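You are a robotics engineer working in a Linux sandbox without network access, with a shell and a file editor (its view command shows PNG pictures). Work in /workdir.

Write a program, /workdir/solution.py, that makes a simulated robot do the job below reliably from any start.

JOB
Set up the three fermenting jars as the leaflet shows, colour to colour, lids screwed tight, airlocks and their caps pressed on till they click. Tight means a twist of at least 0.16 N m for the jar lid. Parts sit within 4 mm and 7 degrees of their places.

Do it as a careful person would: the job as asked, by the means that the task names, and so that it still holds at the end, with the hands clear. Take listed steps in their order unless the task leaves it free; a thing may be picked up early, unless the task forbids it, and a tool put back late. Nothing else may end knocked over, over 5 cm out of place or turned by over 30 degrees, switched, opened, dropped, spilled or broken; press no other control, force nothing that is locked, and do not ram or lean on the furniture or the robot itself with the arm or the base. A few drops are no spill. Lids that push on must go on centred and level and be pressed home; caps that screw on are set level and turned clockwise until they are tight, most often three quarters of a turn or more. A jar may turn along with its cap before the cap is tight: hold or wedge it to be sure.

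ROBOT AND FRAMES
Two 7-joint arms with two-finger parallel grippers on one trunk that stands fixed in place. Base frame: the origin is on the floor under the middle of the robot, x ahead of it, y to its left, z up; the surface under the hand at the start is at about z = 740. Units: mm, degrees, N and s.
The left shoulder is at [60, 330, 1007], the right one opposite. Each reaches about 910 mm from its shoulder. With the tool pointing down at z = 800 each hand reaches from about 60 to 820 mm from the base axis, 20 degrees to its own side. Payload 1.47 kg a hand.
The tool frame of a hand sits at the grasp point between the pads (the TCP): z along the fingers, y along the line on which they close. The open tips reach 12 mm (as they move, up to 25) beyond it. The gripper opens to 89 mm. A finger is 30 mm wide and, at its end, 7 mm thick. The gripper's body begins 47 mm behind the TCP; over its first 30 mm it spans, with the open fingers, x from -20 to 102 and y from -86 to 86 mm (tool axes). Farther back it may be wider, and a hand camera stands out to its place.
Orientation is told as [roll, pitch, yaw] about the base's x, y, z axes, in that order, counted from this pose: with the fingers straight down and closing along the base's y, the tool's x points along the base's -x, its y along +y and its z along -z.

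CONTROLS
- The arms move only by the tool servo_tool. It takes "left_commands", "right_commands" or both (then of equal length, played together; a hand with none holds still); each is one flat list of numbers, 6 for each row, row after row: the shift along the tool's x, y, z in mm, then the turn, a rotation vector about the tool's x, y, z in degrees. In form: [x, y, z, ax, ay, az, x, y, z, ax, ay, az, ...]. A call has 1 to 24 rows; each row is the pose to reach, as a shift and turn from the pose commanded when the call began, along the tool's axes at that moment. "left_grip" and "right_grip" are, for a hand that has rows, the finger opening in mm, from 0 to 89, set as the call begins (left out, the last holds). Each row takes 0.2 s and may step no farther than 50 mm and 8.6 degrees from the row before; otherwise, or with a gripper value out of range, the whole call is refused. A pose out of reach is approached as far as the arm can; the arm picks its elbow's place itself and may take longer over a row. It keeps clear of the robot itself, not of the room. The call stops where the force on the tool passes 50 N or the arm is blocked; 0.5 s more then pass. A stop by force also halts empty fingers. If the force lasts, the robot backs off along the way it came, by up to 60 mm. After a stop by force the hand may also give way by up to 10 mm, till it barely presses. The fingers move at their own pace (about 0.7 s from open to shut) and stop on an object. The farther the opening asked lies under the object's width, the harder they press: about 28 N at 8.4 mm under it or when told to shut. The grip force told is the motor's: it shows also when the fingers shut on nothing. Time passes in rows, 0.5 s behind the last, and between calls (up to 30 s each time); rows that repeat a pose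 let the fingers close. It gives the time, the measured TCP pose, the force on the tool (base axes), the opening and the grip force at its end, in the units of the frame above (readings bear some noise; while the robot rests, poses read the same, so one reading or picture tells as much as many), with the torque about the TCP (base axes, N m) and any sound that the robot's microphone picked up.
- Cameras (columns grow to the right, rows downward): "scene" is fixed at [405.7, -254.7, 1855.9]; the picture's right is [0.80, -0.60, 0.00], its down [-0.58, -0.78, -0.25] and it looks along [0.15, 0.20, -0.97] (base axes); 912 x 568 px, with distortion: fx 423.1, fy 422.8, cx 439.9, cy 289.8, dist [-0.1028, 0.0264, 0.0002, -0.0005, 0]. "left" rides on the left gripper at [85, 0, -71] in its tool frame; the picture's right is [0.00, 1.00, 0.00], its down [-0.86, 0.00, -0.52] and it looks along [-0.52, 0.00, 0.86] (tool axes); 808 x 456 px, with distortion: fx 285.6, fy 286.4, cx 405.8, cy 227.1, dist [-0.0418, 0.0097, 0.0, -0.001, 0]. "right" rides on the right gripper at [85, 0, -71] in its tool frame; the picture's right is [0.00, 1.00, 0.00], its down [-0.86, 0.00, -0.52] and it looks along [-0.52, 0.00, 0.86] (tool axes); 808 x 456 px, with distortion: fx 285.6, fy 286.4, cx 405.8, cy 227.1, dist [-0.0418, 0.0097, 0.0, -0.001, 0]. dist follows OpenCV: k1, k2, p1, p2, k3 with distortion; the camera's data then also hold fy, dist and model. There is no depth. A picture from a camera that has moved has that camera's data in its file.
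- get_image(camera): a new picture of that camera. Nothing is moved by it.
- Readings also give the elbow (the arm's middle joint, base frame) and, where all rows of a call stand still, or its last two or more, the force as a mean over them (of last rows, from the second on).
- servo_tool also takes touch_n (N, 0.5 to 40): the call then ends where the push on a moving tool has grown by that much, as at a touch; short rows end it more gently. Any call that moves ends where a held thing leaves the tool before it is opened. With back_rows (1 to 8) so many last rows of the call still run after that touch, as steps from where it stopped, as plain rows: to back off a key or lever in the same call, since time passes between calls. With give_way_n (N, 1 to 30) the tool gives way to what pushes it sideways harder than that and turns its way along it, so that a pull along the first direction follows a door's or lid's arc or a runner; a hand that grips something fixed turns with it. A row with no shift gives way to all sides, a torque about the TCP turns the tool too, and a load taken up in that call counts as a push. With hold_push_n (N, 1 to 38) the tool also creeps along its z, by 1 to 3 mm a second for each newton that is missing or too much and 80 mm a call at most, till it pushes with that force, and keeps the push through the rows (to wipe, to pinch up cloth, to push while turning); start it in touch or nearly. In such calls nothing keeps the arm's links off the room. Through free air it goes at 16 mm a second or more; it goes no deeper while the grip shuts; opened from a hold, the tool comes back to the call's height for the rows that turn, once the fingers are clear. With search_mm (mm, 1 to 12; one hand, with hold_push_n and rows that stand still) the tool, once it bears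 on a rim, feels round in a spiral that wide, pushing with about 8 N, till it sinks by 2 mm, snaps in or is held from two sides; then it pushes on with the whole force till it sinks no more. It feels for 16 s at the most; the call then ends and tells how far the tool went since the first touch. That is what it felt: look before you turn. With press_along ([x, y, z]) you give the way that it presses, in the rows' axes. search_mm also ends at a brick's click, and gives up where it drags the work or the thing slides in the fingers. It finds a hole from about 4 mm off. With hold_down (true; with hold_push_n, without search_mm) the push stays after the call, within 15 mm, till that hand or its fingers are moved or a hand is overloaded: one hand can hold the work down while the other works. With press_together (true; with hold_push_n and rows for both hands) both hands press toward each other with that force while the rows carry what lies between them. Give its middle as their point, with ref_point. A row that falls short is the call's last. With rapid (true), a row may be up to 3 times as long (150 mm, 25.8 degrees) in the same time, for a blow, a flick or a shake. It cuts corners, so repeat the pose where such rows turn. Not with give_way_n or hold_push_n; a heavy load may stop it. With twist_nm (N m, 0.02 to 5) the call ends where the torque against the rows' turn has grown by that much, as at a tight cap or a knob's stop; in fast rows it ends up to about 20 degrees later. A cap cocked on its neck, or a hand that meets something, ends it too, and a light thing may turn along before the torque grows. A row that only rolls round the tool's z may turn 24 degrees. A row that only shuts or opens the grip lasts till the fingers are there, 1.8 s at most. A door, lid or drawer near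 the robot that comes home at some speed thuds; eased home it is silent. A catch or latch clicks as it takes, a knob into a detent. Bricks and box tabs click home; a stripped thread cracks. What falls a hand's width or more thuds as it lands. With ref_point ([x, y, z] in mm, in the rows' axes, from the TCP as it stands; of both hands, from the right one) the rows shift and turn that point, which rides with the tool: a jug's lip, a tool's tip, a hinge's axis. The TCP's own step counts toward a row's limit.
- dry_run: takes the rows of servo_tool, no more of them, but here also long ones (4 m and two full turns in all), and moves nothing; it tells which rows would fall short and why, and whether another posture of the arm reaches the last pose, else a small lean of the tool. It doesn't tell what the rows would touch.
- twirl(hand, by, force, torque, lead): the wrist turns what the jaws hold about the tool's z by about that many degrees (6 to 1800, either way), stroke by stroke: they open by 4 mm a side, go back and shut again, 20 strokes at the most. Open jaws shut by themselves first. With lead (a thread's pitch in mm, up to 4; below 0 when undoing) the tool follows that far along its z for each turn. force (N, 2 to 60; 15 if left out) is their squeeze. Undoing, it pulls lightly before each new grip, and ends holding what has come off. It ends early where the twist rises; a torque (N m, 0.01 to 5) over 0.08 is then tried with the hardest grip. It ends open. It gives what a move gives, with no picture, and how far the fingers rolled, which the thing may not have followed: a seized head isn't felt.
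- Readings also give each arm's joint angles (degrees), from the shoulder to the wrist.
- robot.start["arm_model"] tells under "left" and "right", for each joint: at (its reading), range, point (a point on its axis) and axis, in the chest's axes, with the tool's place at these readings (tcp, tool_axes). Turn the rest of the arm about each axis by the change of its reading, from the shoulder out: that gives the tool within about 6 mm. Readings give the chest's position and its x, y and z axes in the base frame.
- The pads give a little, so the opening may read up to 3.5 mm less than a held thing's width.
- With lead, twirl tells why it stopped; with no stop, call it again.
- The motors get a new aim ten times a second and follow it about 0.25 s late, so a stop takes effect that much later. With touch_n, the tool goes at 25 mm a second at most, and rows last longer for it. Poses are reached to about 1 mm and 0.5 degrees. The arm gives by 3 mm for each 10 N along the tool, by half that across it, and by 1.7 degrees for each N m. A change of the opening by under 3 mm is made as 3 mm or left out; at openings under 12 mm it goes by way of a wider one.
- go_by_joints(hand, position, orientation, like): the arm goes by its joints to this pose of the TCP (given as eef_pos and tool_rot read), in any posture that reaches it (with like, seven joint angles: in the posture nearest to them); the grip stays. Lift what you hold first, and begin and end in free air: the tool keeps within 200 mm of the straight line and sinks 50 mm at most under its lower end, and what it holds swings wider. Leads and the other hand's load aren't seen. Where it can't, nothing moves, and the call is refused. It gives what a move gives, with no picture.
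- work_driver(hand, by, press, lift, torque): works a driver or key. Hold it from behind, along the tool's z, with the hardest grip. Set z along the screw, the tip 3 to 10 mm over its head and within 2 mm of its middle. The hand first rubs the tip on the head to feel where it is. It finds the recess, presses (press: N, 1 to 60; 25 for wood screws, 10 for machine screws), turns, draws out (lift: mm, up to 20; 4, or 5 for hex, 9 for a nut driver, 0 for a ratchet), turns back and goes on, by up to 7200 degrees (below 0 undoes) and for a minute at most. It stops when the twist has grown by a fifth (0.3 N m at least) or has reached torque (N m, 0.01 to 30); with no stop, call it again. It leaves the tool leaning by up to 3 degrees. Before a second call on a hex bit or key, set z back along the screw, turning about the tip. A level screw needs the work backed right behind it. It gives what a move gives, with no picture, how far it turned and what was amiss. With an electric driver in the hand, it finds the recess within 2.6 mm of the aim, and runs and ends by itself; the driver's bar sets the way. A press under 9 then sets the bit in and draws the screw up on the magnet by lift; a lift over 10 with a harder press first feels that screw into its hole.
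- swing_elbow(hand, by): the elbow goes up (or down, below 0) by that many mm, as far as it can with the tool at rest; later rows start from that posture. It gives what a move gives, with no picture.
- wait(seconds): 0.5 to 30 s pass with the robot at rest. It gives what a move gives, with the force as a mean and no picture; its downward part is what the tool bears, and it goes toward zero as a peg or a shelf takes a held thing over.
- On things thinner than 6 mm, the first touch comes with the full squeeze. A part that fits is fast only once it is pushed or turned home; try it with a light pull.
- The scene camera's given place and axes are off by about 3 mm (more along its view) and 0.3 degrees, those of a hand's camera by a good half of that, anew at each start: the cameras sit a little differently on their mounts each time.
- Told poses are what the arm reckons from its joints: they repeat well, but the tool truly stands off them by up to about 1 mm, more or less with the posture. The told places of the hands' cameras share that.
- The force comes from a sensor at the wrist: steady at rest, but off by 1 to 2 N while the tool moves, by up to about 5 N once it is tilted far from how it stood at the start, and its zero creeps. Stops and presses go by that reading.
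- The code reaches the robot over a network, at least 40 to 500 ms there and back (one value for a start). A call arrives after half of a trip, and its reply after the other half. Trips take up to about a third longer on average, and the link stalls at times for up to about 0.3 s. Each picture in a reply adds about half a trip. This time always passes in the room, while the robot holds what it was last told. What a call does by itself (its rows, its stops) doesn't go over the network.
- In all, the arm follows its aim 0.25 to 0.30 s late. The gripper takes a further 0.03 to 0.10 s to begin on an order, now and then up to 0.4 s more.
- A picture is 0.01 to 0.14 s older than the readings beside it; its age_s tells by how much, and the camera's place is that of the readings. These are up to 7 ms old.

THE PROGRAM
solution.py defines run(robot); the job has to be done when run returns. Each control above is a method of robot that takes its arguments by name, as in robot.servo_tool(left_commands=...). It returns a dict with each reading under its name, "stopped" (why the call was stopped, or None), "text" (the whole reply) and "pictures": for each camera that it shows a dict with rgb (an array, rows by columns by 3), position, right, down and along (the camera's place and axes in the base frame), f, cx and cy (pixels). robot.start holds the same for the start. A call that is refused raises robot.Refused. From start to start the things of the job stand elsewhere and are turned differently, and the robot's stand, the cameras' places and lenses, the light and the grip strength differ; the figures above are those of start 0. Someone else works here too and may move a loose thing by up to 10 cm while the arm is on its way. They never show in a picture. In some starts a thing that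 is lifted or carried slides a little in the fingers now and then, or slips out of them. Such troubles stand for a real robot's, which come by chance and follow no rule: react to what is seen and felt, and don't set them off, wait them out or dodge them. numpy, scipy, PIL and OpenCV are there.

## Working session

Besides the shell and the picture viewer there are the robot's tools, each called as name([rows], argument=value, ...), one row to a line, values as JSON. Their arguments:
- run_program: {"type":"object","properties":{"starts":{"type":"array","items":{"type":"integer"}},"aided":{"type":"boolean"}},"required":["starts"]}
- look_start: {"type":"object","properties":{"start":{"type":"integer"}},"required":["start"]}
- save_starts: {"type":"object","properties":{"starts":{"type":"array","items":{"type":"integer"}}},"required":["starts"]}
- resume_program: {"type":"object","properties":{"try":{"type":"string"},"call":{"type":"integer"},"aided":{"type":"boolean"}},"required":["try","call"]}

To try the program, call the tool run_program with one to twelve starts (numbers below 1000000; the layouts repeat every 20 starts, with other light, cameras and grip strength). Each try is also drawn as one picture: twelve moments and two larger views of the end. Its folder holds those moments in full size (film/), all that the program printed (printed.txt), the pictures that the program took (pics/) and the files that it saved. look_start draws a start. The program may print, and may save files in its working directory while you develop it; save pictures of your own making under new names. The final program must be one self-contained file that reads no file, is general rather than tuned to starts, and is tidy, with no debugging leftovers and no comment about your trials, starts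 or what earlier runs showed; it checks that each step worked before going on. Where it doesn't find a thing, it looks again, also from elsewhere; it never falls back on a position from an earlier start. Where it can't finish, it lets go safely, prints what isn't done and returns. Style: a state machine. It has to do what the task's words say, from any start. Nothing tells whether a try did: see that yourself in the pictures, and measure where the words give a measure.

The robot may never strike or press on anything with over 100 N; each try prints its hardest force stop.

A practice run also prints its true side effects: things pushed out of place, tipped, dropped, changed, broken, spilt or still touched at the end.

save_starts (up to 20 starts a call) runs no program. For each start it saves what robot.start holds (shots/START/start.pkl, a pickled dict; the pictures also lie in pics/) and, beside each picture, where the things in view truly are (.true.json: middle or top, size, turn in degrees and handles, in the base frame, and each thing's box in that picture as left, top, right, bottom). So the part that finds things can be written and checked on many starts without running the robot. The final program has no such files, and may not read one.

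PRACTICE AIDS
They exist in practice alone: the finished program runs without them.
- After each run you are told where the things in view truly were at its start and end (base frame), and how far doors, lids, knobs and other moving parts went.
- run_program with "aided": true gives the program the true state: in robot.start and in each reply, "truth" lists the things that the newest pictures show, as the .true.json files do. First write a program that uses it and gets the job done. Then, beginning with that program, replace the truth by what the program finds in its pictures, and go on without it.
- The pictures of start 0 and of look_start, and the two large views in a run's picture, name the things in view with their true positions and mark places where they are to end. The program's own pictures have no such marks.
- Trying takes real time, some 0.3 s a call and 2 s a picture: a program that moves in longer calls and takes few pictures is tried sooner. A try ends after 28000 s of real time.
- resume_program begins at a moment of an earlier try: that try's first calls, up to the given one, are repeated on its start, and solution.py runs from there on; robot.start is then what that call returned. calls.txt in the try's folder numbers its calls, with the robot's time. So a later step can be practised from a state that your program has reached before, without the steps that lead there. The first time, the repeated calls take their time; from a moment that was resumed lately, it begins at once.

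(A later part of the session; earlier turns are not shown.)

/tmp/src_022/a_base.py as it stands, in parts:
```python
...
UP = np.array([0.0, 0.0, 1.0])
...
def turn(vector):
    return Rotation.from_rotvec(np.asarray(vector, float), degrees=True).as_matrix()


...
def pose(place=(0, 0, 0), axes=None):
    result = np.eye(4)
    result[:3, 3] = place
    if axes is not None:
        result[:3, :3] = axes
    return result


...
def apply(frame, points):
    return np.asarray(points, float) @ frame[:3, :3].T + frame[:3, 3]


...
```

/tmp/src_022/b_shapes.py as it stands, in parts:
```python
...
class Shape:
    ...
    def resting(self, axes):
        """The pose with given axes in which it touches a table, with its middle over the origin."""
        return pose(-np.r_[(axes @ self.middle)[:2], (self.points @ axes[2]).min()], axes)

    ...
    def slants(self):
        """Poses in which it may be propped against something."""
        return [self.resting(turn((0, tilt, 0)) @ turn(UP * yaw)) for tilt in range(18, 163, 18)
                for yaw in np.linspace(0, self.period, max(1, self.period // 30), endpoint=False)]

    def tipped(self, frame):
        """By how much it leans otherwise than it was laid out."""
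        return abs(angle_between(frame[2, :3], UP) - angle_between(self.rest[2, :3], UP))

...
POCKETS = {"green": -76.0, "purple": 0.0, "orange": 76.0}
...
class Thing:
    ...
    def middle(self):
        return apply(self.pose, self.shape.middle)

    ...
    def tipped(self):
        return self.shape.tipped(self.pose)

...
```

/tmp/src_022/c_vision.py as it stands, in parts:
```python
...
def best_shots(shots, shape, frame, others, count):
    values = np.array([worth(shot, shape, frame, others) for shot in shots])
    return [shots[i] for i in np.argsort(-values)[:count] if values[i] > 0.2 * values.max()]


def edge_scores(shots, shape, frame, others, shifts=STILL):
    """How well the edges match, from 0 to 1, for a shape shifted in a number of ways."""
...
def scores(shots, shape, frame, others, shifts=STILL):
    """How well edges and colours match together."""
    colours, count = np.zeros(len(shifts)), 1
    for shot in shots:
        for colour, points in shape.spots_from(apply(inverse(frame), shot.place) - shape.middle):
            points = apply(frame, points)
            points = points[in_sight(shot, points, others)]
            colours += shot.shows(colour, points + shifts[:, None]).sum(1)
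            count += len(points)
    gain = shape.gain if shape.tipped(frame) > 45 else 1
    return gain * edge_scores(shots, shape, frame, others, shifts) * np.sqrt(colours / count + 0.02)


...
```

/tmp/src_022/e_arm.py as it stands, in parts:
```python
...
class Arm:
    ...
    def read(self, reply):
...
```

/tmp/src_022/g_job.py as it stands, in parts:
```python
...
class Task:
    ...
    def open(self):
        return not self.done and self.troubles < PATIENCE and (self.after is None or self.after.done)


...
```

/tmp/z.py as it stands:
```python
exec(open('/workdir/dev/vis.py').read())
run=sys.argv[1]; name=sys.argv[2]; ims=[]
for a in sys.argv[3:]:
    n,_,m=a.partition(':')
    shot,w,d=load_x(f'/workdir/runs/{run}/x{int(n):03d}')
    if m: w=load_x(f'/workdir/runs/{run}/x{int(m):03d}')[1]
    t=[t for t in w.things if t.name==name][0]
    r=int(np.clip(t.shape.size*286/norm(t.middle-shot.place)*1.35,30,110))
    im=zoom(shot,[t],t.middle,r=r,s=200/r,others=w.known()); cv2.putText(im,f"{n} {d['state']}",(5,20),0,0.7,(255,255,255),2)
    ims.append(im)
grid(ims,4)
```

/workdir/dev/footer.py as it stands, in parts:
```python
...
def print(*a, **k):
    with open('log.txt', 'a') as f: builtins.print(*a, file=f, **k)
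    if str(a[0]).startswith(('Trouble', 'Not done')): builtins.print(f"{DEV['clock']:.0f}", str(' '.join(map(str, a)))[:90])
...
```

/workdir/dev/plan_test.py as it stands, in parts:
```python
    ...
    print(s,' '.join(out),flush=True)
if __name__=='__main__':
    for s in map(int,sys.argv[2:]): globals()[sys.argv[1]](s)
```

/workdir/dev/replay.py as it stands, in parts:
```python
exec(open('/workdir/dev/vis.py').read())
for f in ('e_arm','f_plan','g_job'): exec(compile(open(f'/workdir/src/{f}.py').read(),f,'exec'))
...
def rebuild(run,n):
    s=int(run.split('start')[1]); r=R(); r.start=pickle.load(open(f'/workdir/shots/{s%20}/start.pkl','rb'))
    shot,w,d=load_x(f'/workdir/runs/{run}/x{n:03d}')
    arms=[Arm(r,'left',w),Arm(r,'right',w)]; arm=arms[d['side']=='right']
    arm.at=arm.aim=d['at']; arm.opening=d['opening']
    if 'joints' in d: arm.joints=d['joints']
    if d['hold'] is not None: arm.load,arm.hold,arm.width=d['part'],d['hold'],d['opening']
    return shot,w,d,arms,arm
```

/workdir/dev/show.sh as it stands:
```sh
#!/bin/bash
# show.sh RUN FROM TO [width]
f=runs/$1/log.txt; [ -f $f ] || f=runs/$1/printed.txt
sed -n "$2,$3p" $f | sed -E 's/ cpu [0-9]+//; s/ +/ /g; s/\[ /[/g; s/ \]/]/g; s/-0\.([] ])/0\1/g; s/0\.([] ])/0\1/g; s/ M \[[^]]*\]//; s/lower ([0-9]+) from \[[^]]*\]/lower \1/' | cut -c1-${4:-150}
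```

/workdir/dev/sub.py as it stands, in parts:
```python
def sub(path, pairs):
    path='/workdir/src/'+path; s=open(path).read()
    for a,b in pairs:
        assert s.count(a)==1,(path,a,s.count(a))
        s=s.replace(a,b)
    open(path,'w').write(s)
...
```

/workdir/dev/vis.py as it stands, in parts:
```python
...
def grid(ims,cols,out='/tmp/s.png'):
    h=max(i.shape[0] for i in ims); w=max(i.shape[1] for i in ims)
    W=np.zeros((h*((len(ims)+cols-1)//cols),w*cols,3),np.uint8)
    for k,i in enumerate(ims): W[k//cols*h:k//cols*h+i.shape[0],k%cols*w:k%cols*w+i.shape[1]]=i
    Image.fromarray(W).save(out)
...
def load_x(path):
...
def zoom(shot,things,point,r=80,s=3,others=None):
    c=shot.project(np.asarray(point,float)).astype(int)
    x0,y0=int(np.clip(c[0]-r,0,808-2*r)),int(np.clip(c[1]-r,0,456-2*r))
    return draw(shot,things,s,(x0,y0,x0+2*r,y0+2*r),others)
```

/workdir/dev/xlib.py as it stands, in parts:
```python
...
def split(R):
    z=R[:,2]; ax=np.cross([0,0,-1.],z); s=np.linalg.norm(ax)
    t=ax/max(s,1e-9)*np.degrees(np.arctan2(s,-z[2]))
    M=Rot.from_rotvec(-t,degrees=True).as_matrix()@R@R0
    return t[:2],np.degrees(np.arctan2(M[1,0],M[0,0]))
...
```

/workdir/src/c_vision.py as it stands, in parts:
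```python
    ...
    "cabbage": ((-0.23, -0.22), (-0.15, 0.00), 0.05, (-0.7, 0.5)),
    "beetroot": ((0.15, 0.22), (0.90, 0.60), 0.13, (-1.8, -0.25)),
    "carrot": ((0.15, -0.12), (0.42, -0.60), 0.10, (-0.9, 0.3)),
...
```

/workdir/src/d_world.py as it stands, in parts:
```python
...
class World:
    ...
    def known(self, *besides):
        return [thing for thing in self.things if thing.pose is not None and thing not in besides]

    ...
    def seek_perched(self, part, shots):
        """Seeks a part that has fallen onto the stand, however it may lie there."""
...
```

View /tmp/s.png

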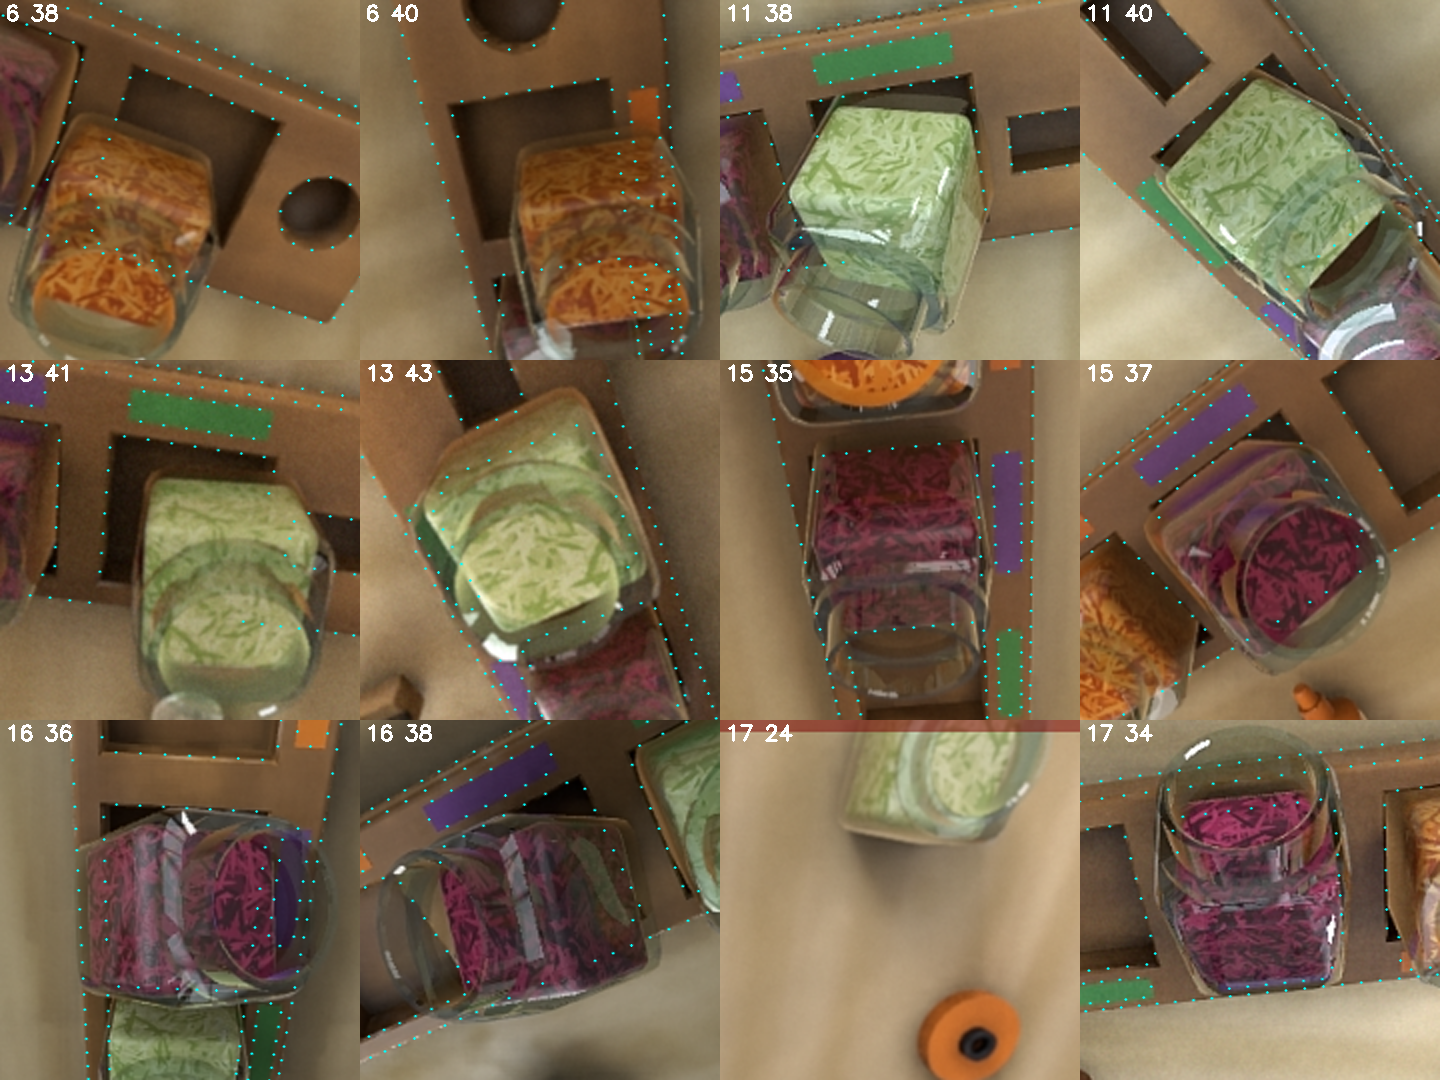

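```bash
cd /workdir && export OMP_NUM_THREADS=1 && cat > /tmp/j2.py <<'E'
exec(open('/workdir/dev/vis.py').read())
CASES=(('022_start6','carrot jar',range(45,51)),('022_start11','cabbage jar',range(45,51)),('022_start13','cabbage jar',range(41,49)),('022_start15','beetroot jar',(21,22,23,34,35,36,37)),('022_start16','beetroot jar',range(43,49)),('022_start17','beetroot jar',(21,22,23,34)))
def case(run,name,ns):
    L=[load_x(f'/workdir/runs/{run}/x{n:03d}') for n in ns]; shots=[l[0] for l in L]; w=L[-1][1]
    t=[t for t in w.things if t.name==name][0]; t.pose=None
    if t in w.on_stand: w.on_stand.remove(t)
    c=apply(w.stand.pose,(POCKETS[{'carrot':'orange','cabbage':'green','beetroot':'purple'}[name.split()[0]]],0,45))
    return shots,w,t,c,[l[2]['state'] for l in L]
if __name__=='__main__':
  ims=[]
  for run,name,ns in CASES:
    shots,w,t,c,st=case(run,name,ns); t0=time.time()
    w.seek_perched(t,shots)
    print(run,set(st),round(time.time()-t0),round(t.score,2),t.pose is not None and (t.middle.round(),round(t.tipped)))
    for shot in best_shots(shots,t.shape,t.pose if t.pose is not None else pose(c),[],2):
        im=zoom(shot,[t] if t.pose is not None else [],c,r=90,s=2,others=w.known()); cv2.putText(im,run[9:],(5,20),0,0.7,(255,255,255),2); ims.append(im)
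  grid(ims,4)
E
python /tmp/j2.py
```

```text
022_start6 {'search'} 30 0.57 (array([ 424., -111.,  789.]), 174)
022_start11 {'search'} 30 0.65 (array([ 423., -182.,  783.]), 152)
022_start13 {'search', 'verify', 'take_back', 'approach'} 29 0.58 (array([434., -46., 787.]), 163)
022_start15 {'search', 'verify'} 32 0.57 (array([595., -93., 782.]), 157)
022_start16 {'search'} 31 0.53 (array([587., -23., 793.]), 138)
022_start17 {'search', 'verify'} 32 0.52 (array([611., -78., 768.]), 162)
```

View /tmp/s.png

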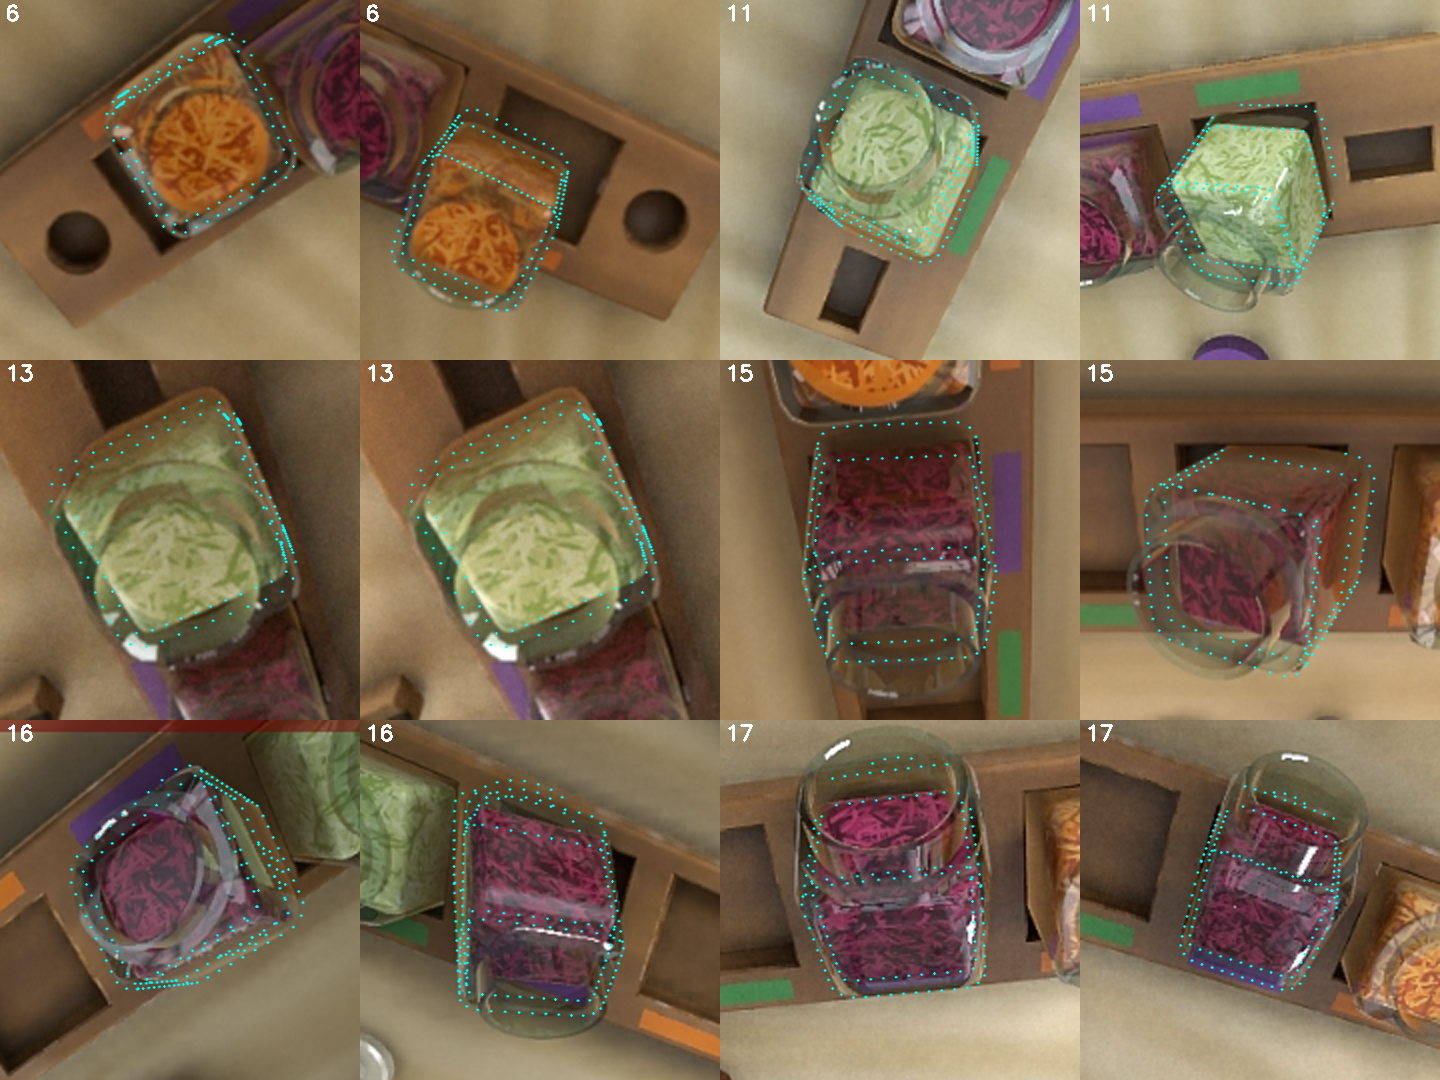

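```bash
cd /workdir && export OMP_NUM_THREADS=1 && cat > /tmp/e3.py <<'E'
exec(open('/workdir/dev/sub.py').read())
sub('b_shapes.py', [
('''        return [self.resting(turn((0, tilt, 0)) @ turn(UP * yaw)) for tilt in range(18, 163, 18)
                for yaw in np.linspace(0, self.period, max(1, self.period // 30), endpoint=False)]
''','''        slants = [self.resting(turn((0, tilt, 0)) @ turn(UP * yaw)) for tilt in range(18, 163, 18)
                  for yaw in np.linspace(0, self.period, max(1, self.period // 30), endpoint=False)]
        return [slant for slant in slants if self.credit(slant)]

    def credit(self, frame):
        """By what the score of a pose is multiplied; by nothing if it is tipped beyond any fall."""
        if self.tipped(frame) > 20 + max(map(self.tipped, self.falls), default=0):
            return 0.0
        return self.gain if self.tipped(frame) > 70 else 1.0
'''),
])
sub('c_vision.py', [
('''    gain = shape.gain if shape.tipped(frame) > 45 else 1
    return gain * edge_scores(shots, shape, frame, others, shifts) * np.sqrt(colours / count + 0.02)
''','''    edges = edge_scores(shots, shape, frame, others, shifts)
    return shape.credit(frame) * edges * np.sqrt(colours / count + 0.02)
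'''),
])
E
python /tmp/e3.py; python /tmp/j2.py
```

```text
022_start6 {'search'} 26 0.41 (array([ 423., -108.,  808.]), 0)
022_start11 {'search'} 26 0.45 (array([ 431., -174.,  802.]), 30)
022_start13 {'search', 'take_back', 'approach', 'verify'} 26 0.41 (array([429., -46., 808.]), 0)
022_start15 {'search', 'verify'} 28 0.38 (array([595., -85., 797.]), 21)
022_start16 {'search'} 26 0.4 (array([579., -30., 803.]), 38)
022_start17 {'search', 'verify'} 26 0.42 (array([610., -88., 788.]), 90)
```

View /tmp/s.png

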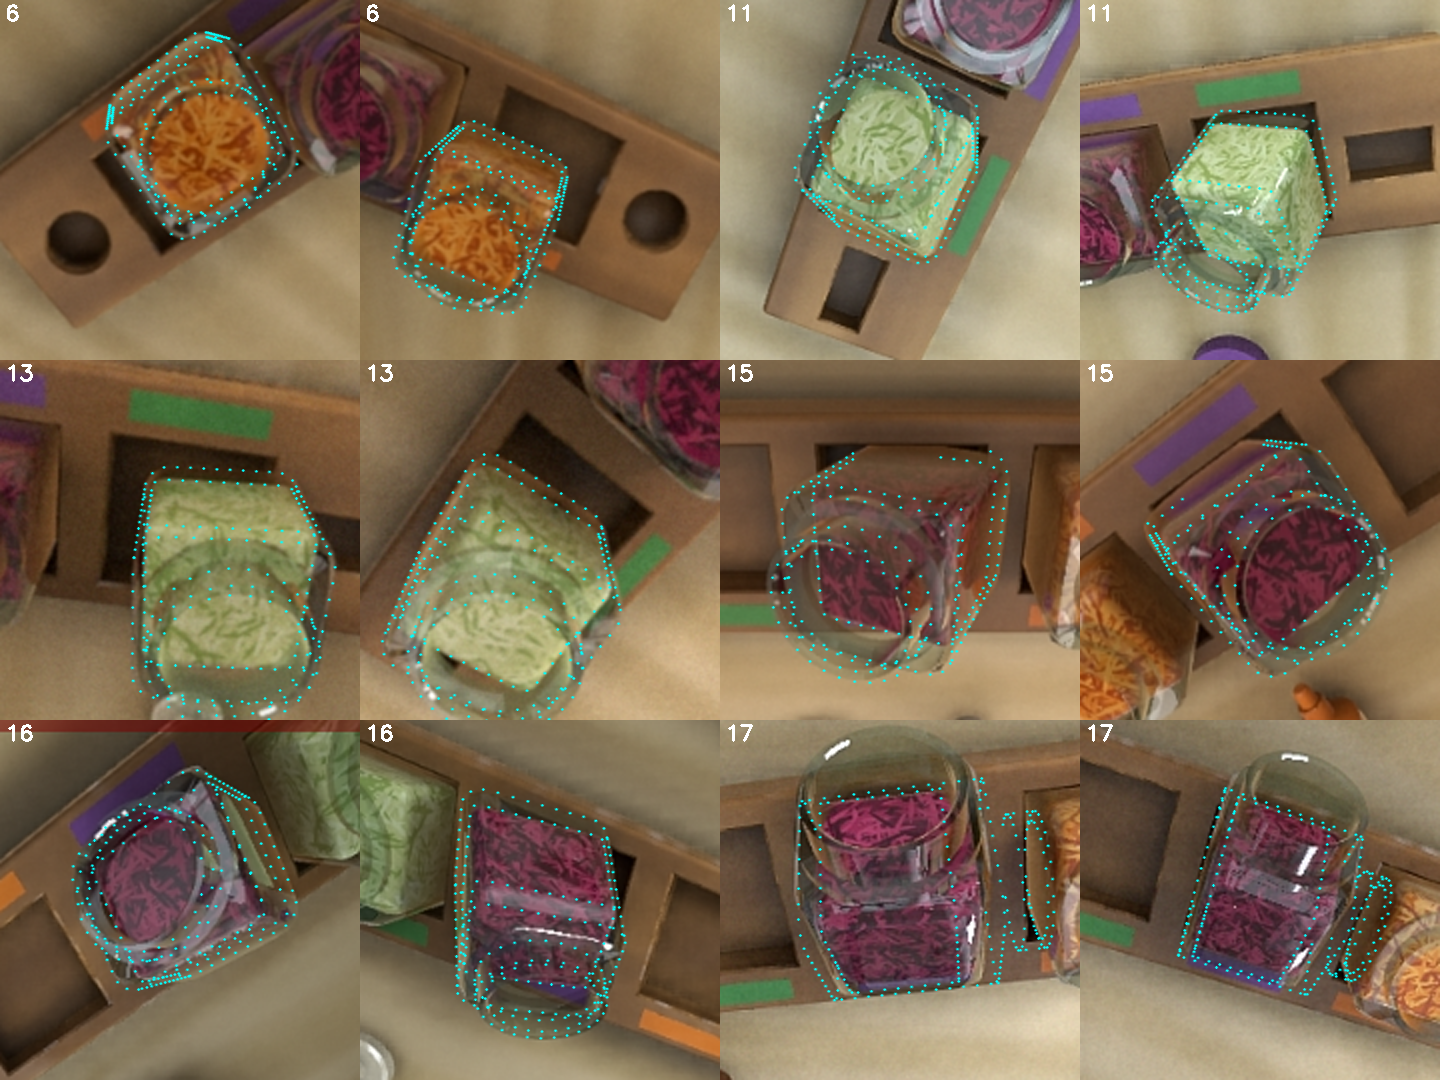

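```bash
cd /workdir && for s in 6 15; do echo "=== $s"; n=$(grep -n "## dropped tamper" runs/022_start$s/log.txt | cut -d: -f1); dev/show.sh 022_start$s $n $((n+110)) 150 | grep -v "elbow\|straighten\|measure .* True\|recover\| search \|lower\|snap" | head -34; done; echo "=== 6 bell"; n=$(grep -n "## dropped bell" runs/022_start6/log.txt | cut -d: -f1); dev/show.sh 022_start6 $n $((n+45)) 170 | grep -v "measure .* True"
```

```text
=== 6
## dropped tamper at [345.4 -98.3 869.1] tipped 0
 seek tamper -
 seek tamper [345. -99.] 0.28
== 3657 tamper at [344.9 -99.3 800.5] -> stand: right w 24 cost 0.8 leans [15, 15] psi [-69, -69]
 x373 measure tamper False 0.00 moved [0 0 0] [0 0 0]
 seek tamper -
Trouble: the tamper is gone
 seek tamper -
 seek tamper [345. -100] 0.26
== 3751 tamper at [344.6 -100.4 800.7] -> stand: right w 24 cost 1.0 leans [16, 15] psi [117, 88]
 x387 measure tamper False 0.00 moved [0 0 0] [0 0 0]
 seek tamper -
Trouble: the tamper is gone
 seek tamper -
 seek tamper [733. -793.] 0.21 TIPPED 92
== 3857 tamper at [733.4 -793.2 753.9] -> stand: right w 18 cost 4.4 leans [38, 55] psi [26, -15] VIA [400 -320 740]
 x401 measure tamper False 0.03 moved [0 0 0] [0 0 0]
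 seek tamper -
Trouble: the tamper is gone
 seek tamper -
 seek tamper [344. -100] 0.32
== 4062 tamper at [344. -99.9 799.7] -> stand: right w 24 cost 0.9 leans [16, 15] psi [-58, -69]
 x415 measure tamper False 0.00 moved [0 0 0] [0 0 0]
 seek tamper -
Trouble: the tamper is gone
 seek tamper -
 seek tamper -
=== 15
## dropped tamper at [609.6 -241. 870.4] tipped 0
 seek tamper -
 x173 measure weight False 0.01 moved [0 0 0] [0 0 0]
 seek weight -; tamper [614. -248.] 0.23
== 1658 tamper at [614.2 -248.3 800.2] -> stand: right w 24 cost 0.2 leans [4, 15] psi [53, -79]
 x174 measure tamper False 0.06 moved [0 0 0] [0 0 0]
 seek tamper -
Trouble: the tamper is gone
 seek weight -; tamper -
 seek weight -; tamper [614. -251.] 0.20
== 1759 tamper at [613.8 -251.5 802.8] -> stand: right w 24 cost 0.3 leans [6, 15] psi [67, -79]
 x188 measure tamper False 0.00 moved [0 0 0] [0 0 0]
 seek tamper -
Trouble: the tamper is gone
 seek weight [853. -303.] 0.24 TIPPED 88; tamper -
 seek tamper [606. -268.] 0.21
== 1861 tamper at [605.6 -267.5 798.5] -> stand: right w 24 cost 0.1 leans [0, 0] psi [-44, -86]
 x202 measure tamper False 0.05 moved [0 0 0] [0 0 0]
 seek tamper -
Trouble: the tamper is gone
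 seek tamper -
 seek tamper [733. -695.] 0.21 TIPPED 92
 1956 make_way r [438.8 -281. 999.5] yaw -180 lean 0 o 88.8 j [28, -19, -18, 130, -6, 68, 13]
 1974 drag r [780.1 -706.7 858.2] yaw -53 lean 30 o 1.9 j [-19, 64, -13, 47, -5, 43, -147]
 seek tamper -
 seek tamper [610 -268.] 0.20
== 2074 tamper at [609.7 -267.8 798.5] -> stand: right w 24 cost 0.1 leans [0, 0] psi [-36, -86]
 x229 measure tamper False 0.06 moved [0 0 0] [0 0 0]
 seek tamper -
Trouble: the tamper is gone
 seek tamper -
 x242 measure weight False 0.20 moved [0 0 0] [0 0 0]
 seek weight [576. 200] 0.37 TIPPED 127; tamper [613. -245.] 0.25
== 2170 tamper at [613.5 -244.9 800.3] -> stand: right w 24 cost 0.2 leans [1, 15] psi [51, -79]
=== 6 bell
## dropped bell at [468.9 -154.5 957.1] tipped 0
 2689 recover r [468.5 -154.5 1000.8] yaw -155 lean 0 o 34.0 j [0, -6, 22, 118, 2, 68, -4]
 seek bell -
 2705 search r [468.8 -154.6 959.1] yaw -36 lean 0 o 88.8 j [6, -4, 16, 123, 2, 61, -121]
== 2705 bell at [465.5 -303.6 755.3] -> purple airlock: right w 18.8 cost 0.1 leans [0, 0] psi [-4, 1]
 2715 approach r [464.7 -303.5 852.] yaw 180 lean 0 o 32.8 j [-16, -2, 19, 140, 1, 42, 3]
 lower 5 to [-0.2 -0.2 -0.1] touch False F [-0.8 0.3 1.7] o 32.8
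 2722 grasp r [464.3 -302.9 787.1] yaw -180 lean 0 o 18.8 j [-15, 8, 18, 142, -5, 31, 7]
 2726 carry r [474.2 -146. 963.1] yaw -155 lean 0 o 18.8 j [-4, -3, 27, 121, 2, 62, -3]
 x268 in hand bell [0.2 0 1.2 0 0.7 0] score 0.40
 x268 measure purple airlock False 0.08 moved [0 0 0] [0 0 0]
 * ['heard: pop']
 lower 4 to [2.2 -0.2 29.] touch True part-goal [2.6 -0.1 47.] F [-0.4 -0.7 5.6] o 20.0
 2733 seat r [475.6 -145.9 959.8] yaw -155 lean 0 o 19.2 j [-4, -2, 27, 120, 1, 62, -2]
 x269 in hand bell [-1.2 0 -1.2 0 0.5 0] score 0.27
 x269 measure purple airlock False 0.01 moved [0 0 0] [0 0 0]
 lower 4 to [1.5 0.1 31.3] touch True part-goal [1.3 0.9 49.3] F [-0.1 -0.7 4.8] o 19.2
 2739 seat r [476.2 -144.1 959.2] yaw -155 lean 1 o 19.2 j [-3, -2, 27, 120, 1, 62, -2]
 x270 in hand bell [0 0 -0.8 0 0 0] score 0.28
 x270 measure purple airlock False 0.00 moved [0 0 0] [0 0 0]
Trouble: the right arm did not get there (None)
 2744 recover r [473.6 -146.1 959.2] yaw -155 lean 2 o 19.2 j [-3, -2, 27, 120, 1, 63, -2]
 2746 carry r [474.9 -144.5 960] yaw -155 lean 1 o 19.2 j [-3, -2, 27, 120, 1, 63, -2]
 x271 in hand bell [0.3 0 0.3 0 0.2 0] score 0.32
 x271 measure purple airlock False 0.00 moved [0 0 0] [0 0 0]
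Trouble: the right arm did not get there (None)
 2751 recover r [473.3 -146.6 959.3] yaw -155 lean 2 o 19.2 j [-3, -2, 27, 119, 0, 64, -2]
 2753 carry r [474.8 -144.1 960] yaw -155 lean 1 o 19.2 j [-3, -2, 27, 120, 1, 63, -2]
 x272 in hand bell [0.2 0 0.2 0 0.1 0] score 0.32
 x272 measure purple airlock False 0.00 moved [0 0 0] [0 0 0]
 lower 4 to [2. 0.1 31.7] touch True part-goal [2.5 -0.9 49.7] F [-0.3 -0.6 5.5] o 19.2
 2760 seat r [476.5 -145.7 959.2] yaw -155 lean 1 o 19.2 j [-3, -2, 27, 120, 1, 63, -2]
 x273 in hand bell [0 0 0 0 -0.1 0] score 0.29
 x273 measure purple airlock False 0.01 moved [0 0 0] [0 0 0]
Trouble: the right arm did not get there (None)
 2764 recover r [473.7 -144.3 959.3] yaw -155 lean 2 o 19.2 j [-3, -1, 27, 119, 1, 64, -2]
 2767 carry r [474.1 -145.1 960.1] yaw -154 lean 1 o 19.2 j [-3, -2, 26, 120, 1, 63, -3]
 x274 in hand bell [0 0 0.1 0 0.3 0] score 0.32
 x274 measure purple airlock False 0.00 moved [0 0 0] [0 0 0]
Trouble: the right arm did not get there (None)
 2772 recover r [474.3 -143.9 959.9] yaw -154 lean 2 o 19.2 j [-2, -1, 27, 119, 0, 64, -2]
 2774 carry r [473.9 -144.8 959.8] yaw -155 lean 2 o 19.2 j [-3, -2, 26, 119, 1, 64, -2]
 x275 in hand bell [-0.1 0 -0.1 0 0.1 0] score 0.32
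 x275 measure purple airlock False 0.00 moved [0 0 0] [0 0 0]
Trouble: the right arm did not get there (None)
```

```bash
cd /workdir && export OMP_NUM_THREADS=1 && grep -h "heard" runs/0*/log.txt | grep -oE "heard: [^']*" | sort | uniq -c; n=$(grep -n "## dropped bell" runs/022_start6/log.txt | cut -d: -f1); dev/show.sh 022_start6 $((n+75)) $((n+190)) 150 | grep -v "measure .* True\|in hand\|recover\|carry\|elbow" | head -60; python /tmp/z.py 022_start6 "purple airlock" 264 265 266 267 268 269 270 275
```

```text
      1 heard: pop
    208 heard: snap
     47 heard: thud
 x284 measure purple airlock False 0.17 moved [0 0 0] [0 0 0]
 lower 4 to [2. 0.3 30.9] touch True part-goal [0 0.2 48.9] F [-0.3 -0.7 5.4] o 18.8
 2843 seat r [474.6 -144.3 958.6] yaw -155 lean 1 o 18.8 j [4, -2, 20, 120, 1, 63, -2]
 x285 measure purple airlock False 0.00 moved [0 0 0] [0 0 0]
 lower 4 to [1.1 0.2 28.8] touch True part-goal [3.1 -0.9 46.8] F [-0.8 -0.3 2.3] o 18.8
 2849 seat r [477.9 -145.3 960.1] yaw -155 lean 1 o 18.8 j [4, -1, 19, 119, 1, 63, -2]
 x286 measure purple airlock False 0.17 moved [0 0 0] [0 0 0]
 lower 4 to [0.3 0.2 24.4] touch True part-goal [-0.2 3. 42.4] F [-0.1 -0.6 3.6] o 18.8
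 2854 seat r [474. -141.9 959.6] yaw -155 lean 1 o 18.8 j [5, -2, 20, 120, 0, 63, -1]
 x287 measure purple airlock False 0.00 moved [0 0 0] [0 0 0]
 lower 4 to [0 0 23.] touch True part-goal [-1.3 -2.6 41.] F [0 -0.5 2.9] o 18.8
Trouble: the bell does not go in
 * ['heard: thud']
 lower 4 to [0.2 -0.1 0.1] touch False part-goal [67. 144.7 -112.6] F [-0.9 0.3 1.9] o 18.8
 lower 4 to [0.7 0.5 4.4] touch True part-goal [67.5 145.3 -124.3] F [-0.7 0.1 2.3] o 18.8
 2893 set_down r [541.9 0.2 849.9] yaw -180 lean 1 o 28.0 j [27, 29, 9, 97, -5, 54, 37]
 seek bell [520 133.] 0.60 TIPPED 90; bell [542. 0] 0.68
 2916 search l [539.8 -0.1 959.5] yaw -94 lean 0 o 88.4 j [43, 22, -10, 89, 4, 69, 117]
== 2916 bell at [541.9 -0.2 755.3] -> orange airlock: right w 18.8 cost 0.0 leans [0, 0] psi [3, 1]
 2926 approach r [542.6 -0.5 852.] yaw -142 lean 0 o 32.8 j [25, 29, 11, 98, -6, 53, 1]
 lower 5 to [0.1 -0.1 0.2] touch False F [-0.6 0.2 1.9] o 32.8
 2933 grasp r [542.1 -0.6 787.7] yaw -142 lean 0 o 18.8 j [26, 35, 10, 100, -8, 46, 2]
 lower 4 to [0.7 -0.4 -0.2] touch False part-goal [0.4 -0.7 17.8] F [-0.5 0.3 1.9] o 18.8
 2943 seat r [402. -119.9 927.9] yaw -147 lean 1 o 18.8 j [20, -10, 11, 134, 2, 57, -3]
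 x297 sits bell True 0.35
 2948 verify r [400.8 -120 963.4] yaw -147 lean 0 o 28.0 j [20, -13, 11, 131, 2, 62, -3]
== 2948 bell at [520.8 132.8 749.3] -> purple airlock: left w 18.8 cost 2.9 leans [50, 40] psi [-84, 70] VIA [540 0 740]
 2956 approach l [519. 149.7 836.9] yaw 96 lean 50 o 32.8 j [36, 19, -33, 129, 78, 61, -137]
 lower 5 to [-0.6 0.2 -0.2] touch False F [1. -3.3 2.5] o 32.8
 2962 grasp l [517.7 149.9 771.2] yaw 97 lean 50 o 18.8 j [32, 29, -29, 127, 87, 62, -146]
 lower 4 to [-0.5 -0.6 -0.4] touch False part-goal [66.4 143.9 -113.2] F [2.3 -2.8 1.3] o 18.4
 lower 4 to [0.5 0.8 7.1] touch True part-goal [67.9 145.1 -121.8] F [2. -2.8 1.8] o 18.4
 2980 set_down l [553.4 18.1 838.3] yaw -128 lean 40 o 28.0 j [43, 45, -34, 85, 59, 85, 44]
 seek bell [540 -1.] 0.72
 3000 search l [540 0.5 960.1] yaw -94 lean 0 o 88.4 j [78, 35, -59, 88, 31, 75, 101]
 straighten [78. 35. -59. 88. 31. 75. 101.] -> l [479.6 280 1069.1] yaw 180 lean 0 o 88.4 j [3, -11, 3, 112, 1, 79, 6]
== 3009 bell at [539.9 -0.8 755.3] -> purple airlock: right w 18.8 cost 0.0 leans [0, 0] psi [3, 1]
 3015 approach r [541. -2.1 851.2] yaw -143 lean 0 o 32.8 j [25, 29, 11, 98, -7, 54, 1]
 lower 5 to [0.4 -0.8 -0.2] touch False F [-0.6 0 2.3] o 32.8
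 3022 grasp r [539.9 -1.6 787.1] yaw -143 lean 0 o 18.8 j [26, 35, 10, 101, -8, 46, 2]
 lower 4 to [-0.1 0 -0.4] touch False part-goal [-0.3 0.1 17.6] F [-0.6 0 2.1] o 18.8
 3032 seat r [472.4 -144.8 928.6] yaw -154 lean 1 o 18.8 j [17, 0, 7, 124, 0, 57, -2]
 x305 sits bell True 0.37
 3037 verify r [472.1 -144.9 963.5] yaw -154 lean 0 o 28.0 j [17, -3, 7, 121, 1, 62, -2]
== 3037 green cap at [620.4 -319.1 745.7] -> green airlock: right w 39.4 cost 0.2 leans [0, 0] psi [-1, 1]
 3041 approach r [620.8 -319.5 831.6] yaw 180 lean 0 o 53.2 j [4, 26, -3, 105, 2, 49, 0]
 lower 5 to [-0.8 -0.3 -0.2] touch False F [-0.5 -0.5 2.1] o 53.2
 3048 grasp r [619.6 -317.3 766.3] yaw -180 lean 0 o 39.2 j [5, 33, -4, 107, 4, 40, -2]
 lower 12 to [0.8 0.2 19.9] touch True part-goal [0.8 0.2 3.9] F [0 -0.2 2.7] o 38.8
 3057 seat r [546.6 -171.2 922.6] yaw -161 lean 0 o 38.8 j [15, 11, 3, 111, 0, 58, 0]
 lower 5 to [0.2 0.7 7.9] touch True F [-0.8 -0.5 3.1] o 16.0
 * ['heard: snap']
 lower 28 to [0.7 -0.3 26.6] touch True F [-1.2 0.5 3.6] o 16.0
 3073 press r [545.6 -173.1 968.5] yaw -161 lean 0 o 16.0 j [14, 7, 4, 108, 0, 64, -1]
== 3073 purple cap at [827.7 -429.1 745.8] -> purple airlock: right w 39.4 cost 1.2 leans [15, 15] psi [-17, -58]
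 3076 approach r [828.5 -430.9 833.4] yaw 157 lean 15 o 52.8 j [-4, 66, -8, 40, 4, 59, 15]
 lower 5 to [0.2 0.6 0.9] touch False F [-0.6 -0.5 2.] o 52.8
 3083 grasp r [828.6 -428.5 770.7] yaw 157 lean 15 o 39.2 j [-3, 72, -8, 41, 4, 53, 16]
 * ['heard: snap']
 lower 12 to [1. 0.6 17.2] touch True part-goal [1.1 0.7 1.2] F [-0.2 -0.4 2.8] o 39.2
```

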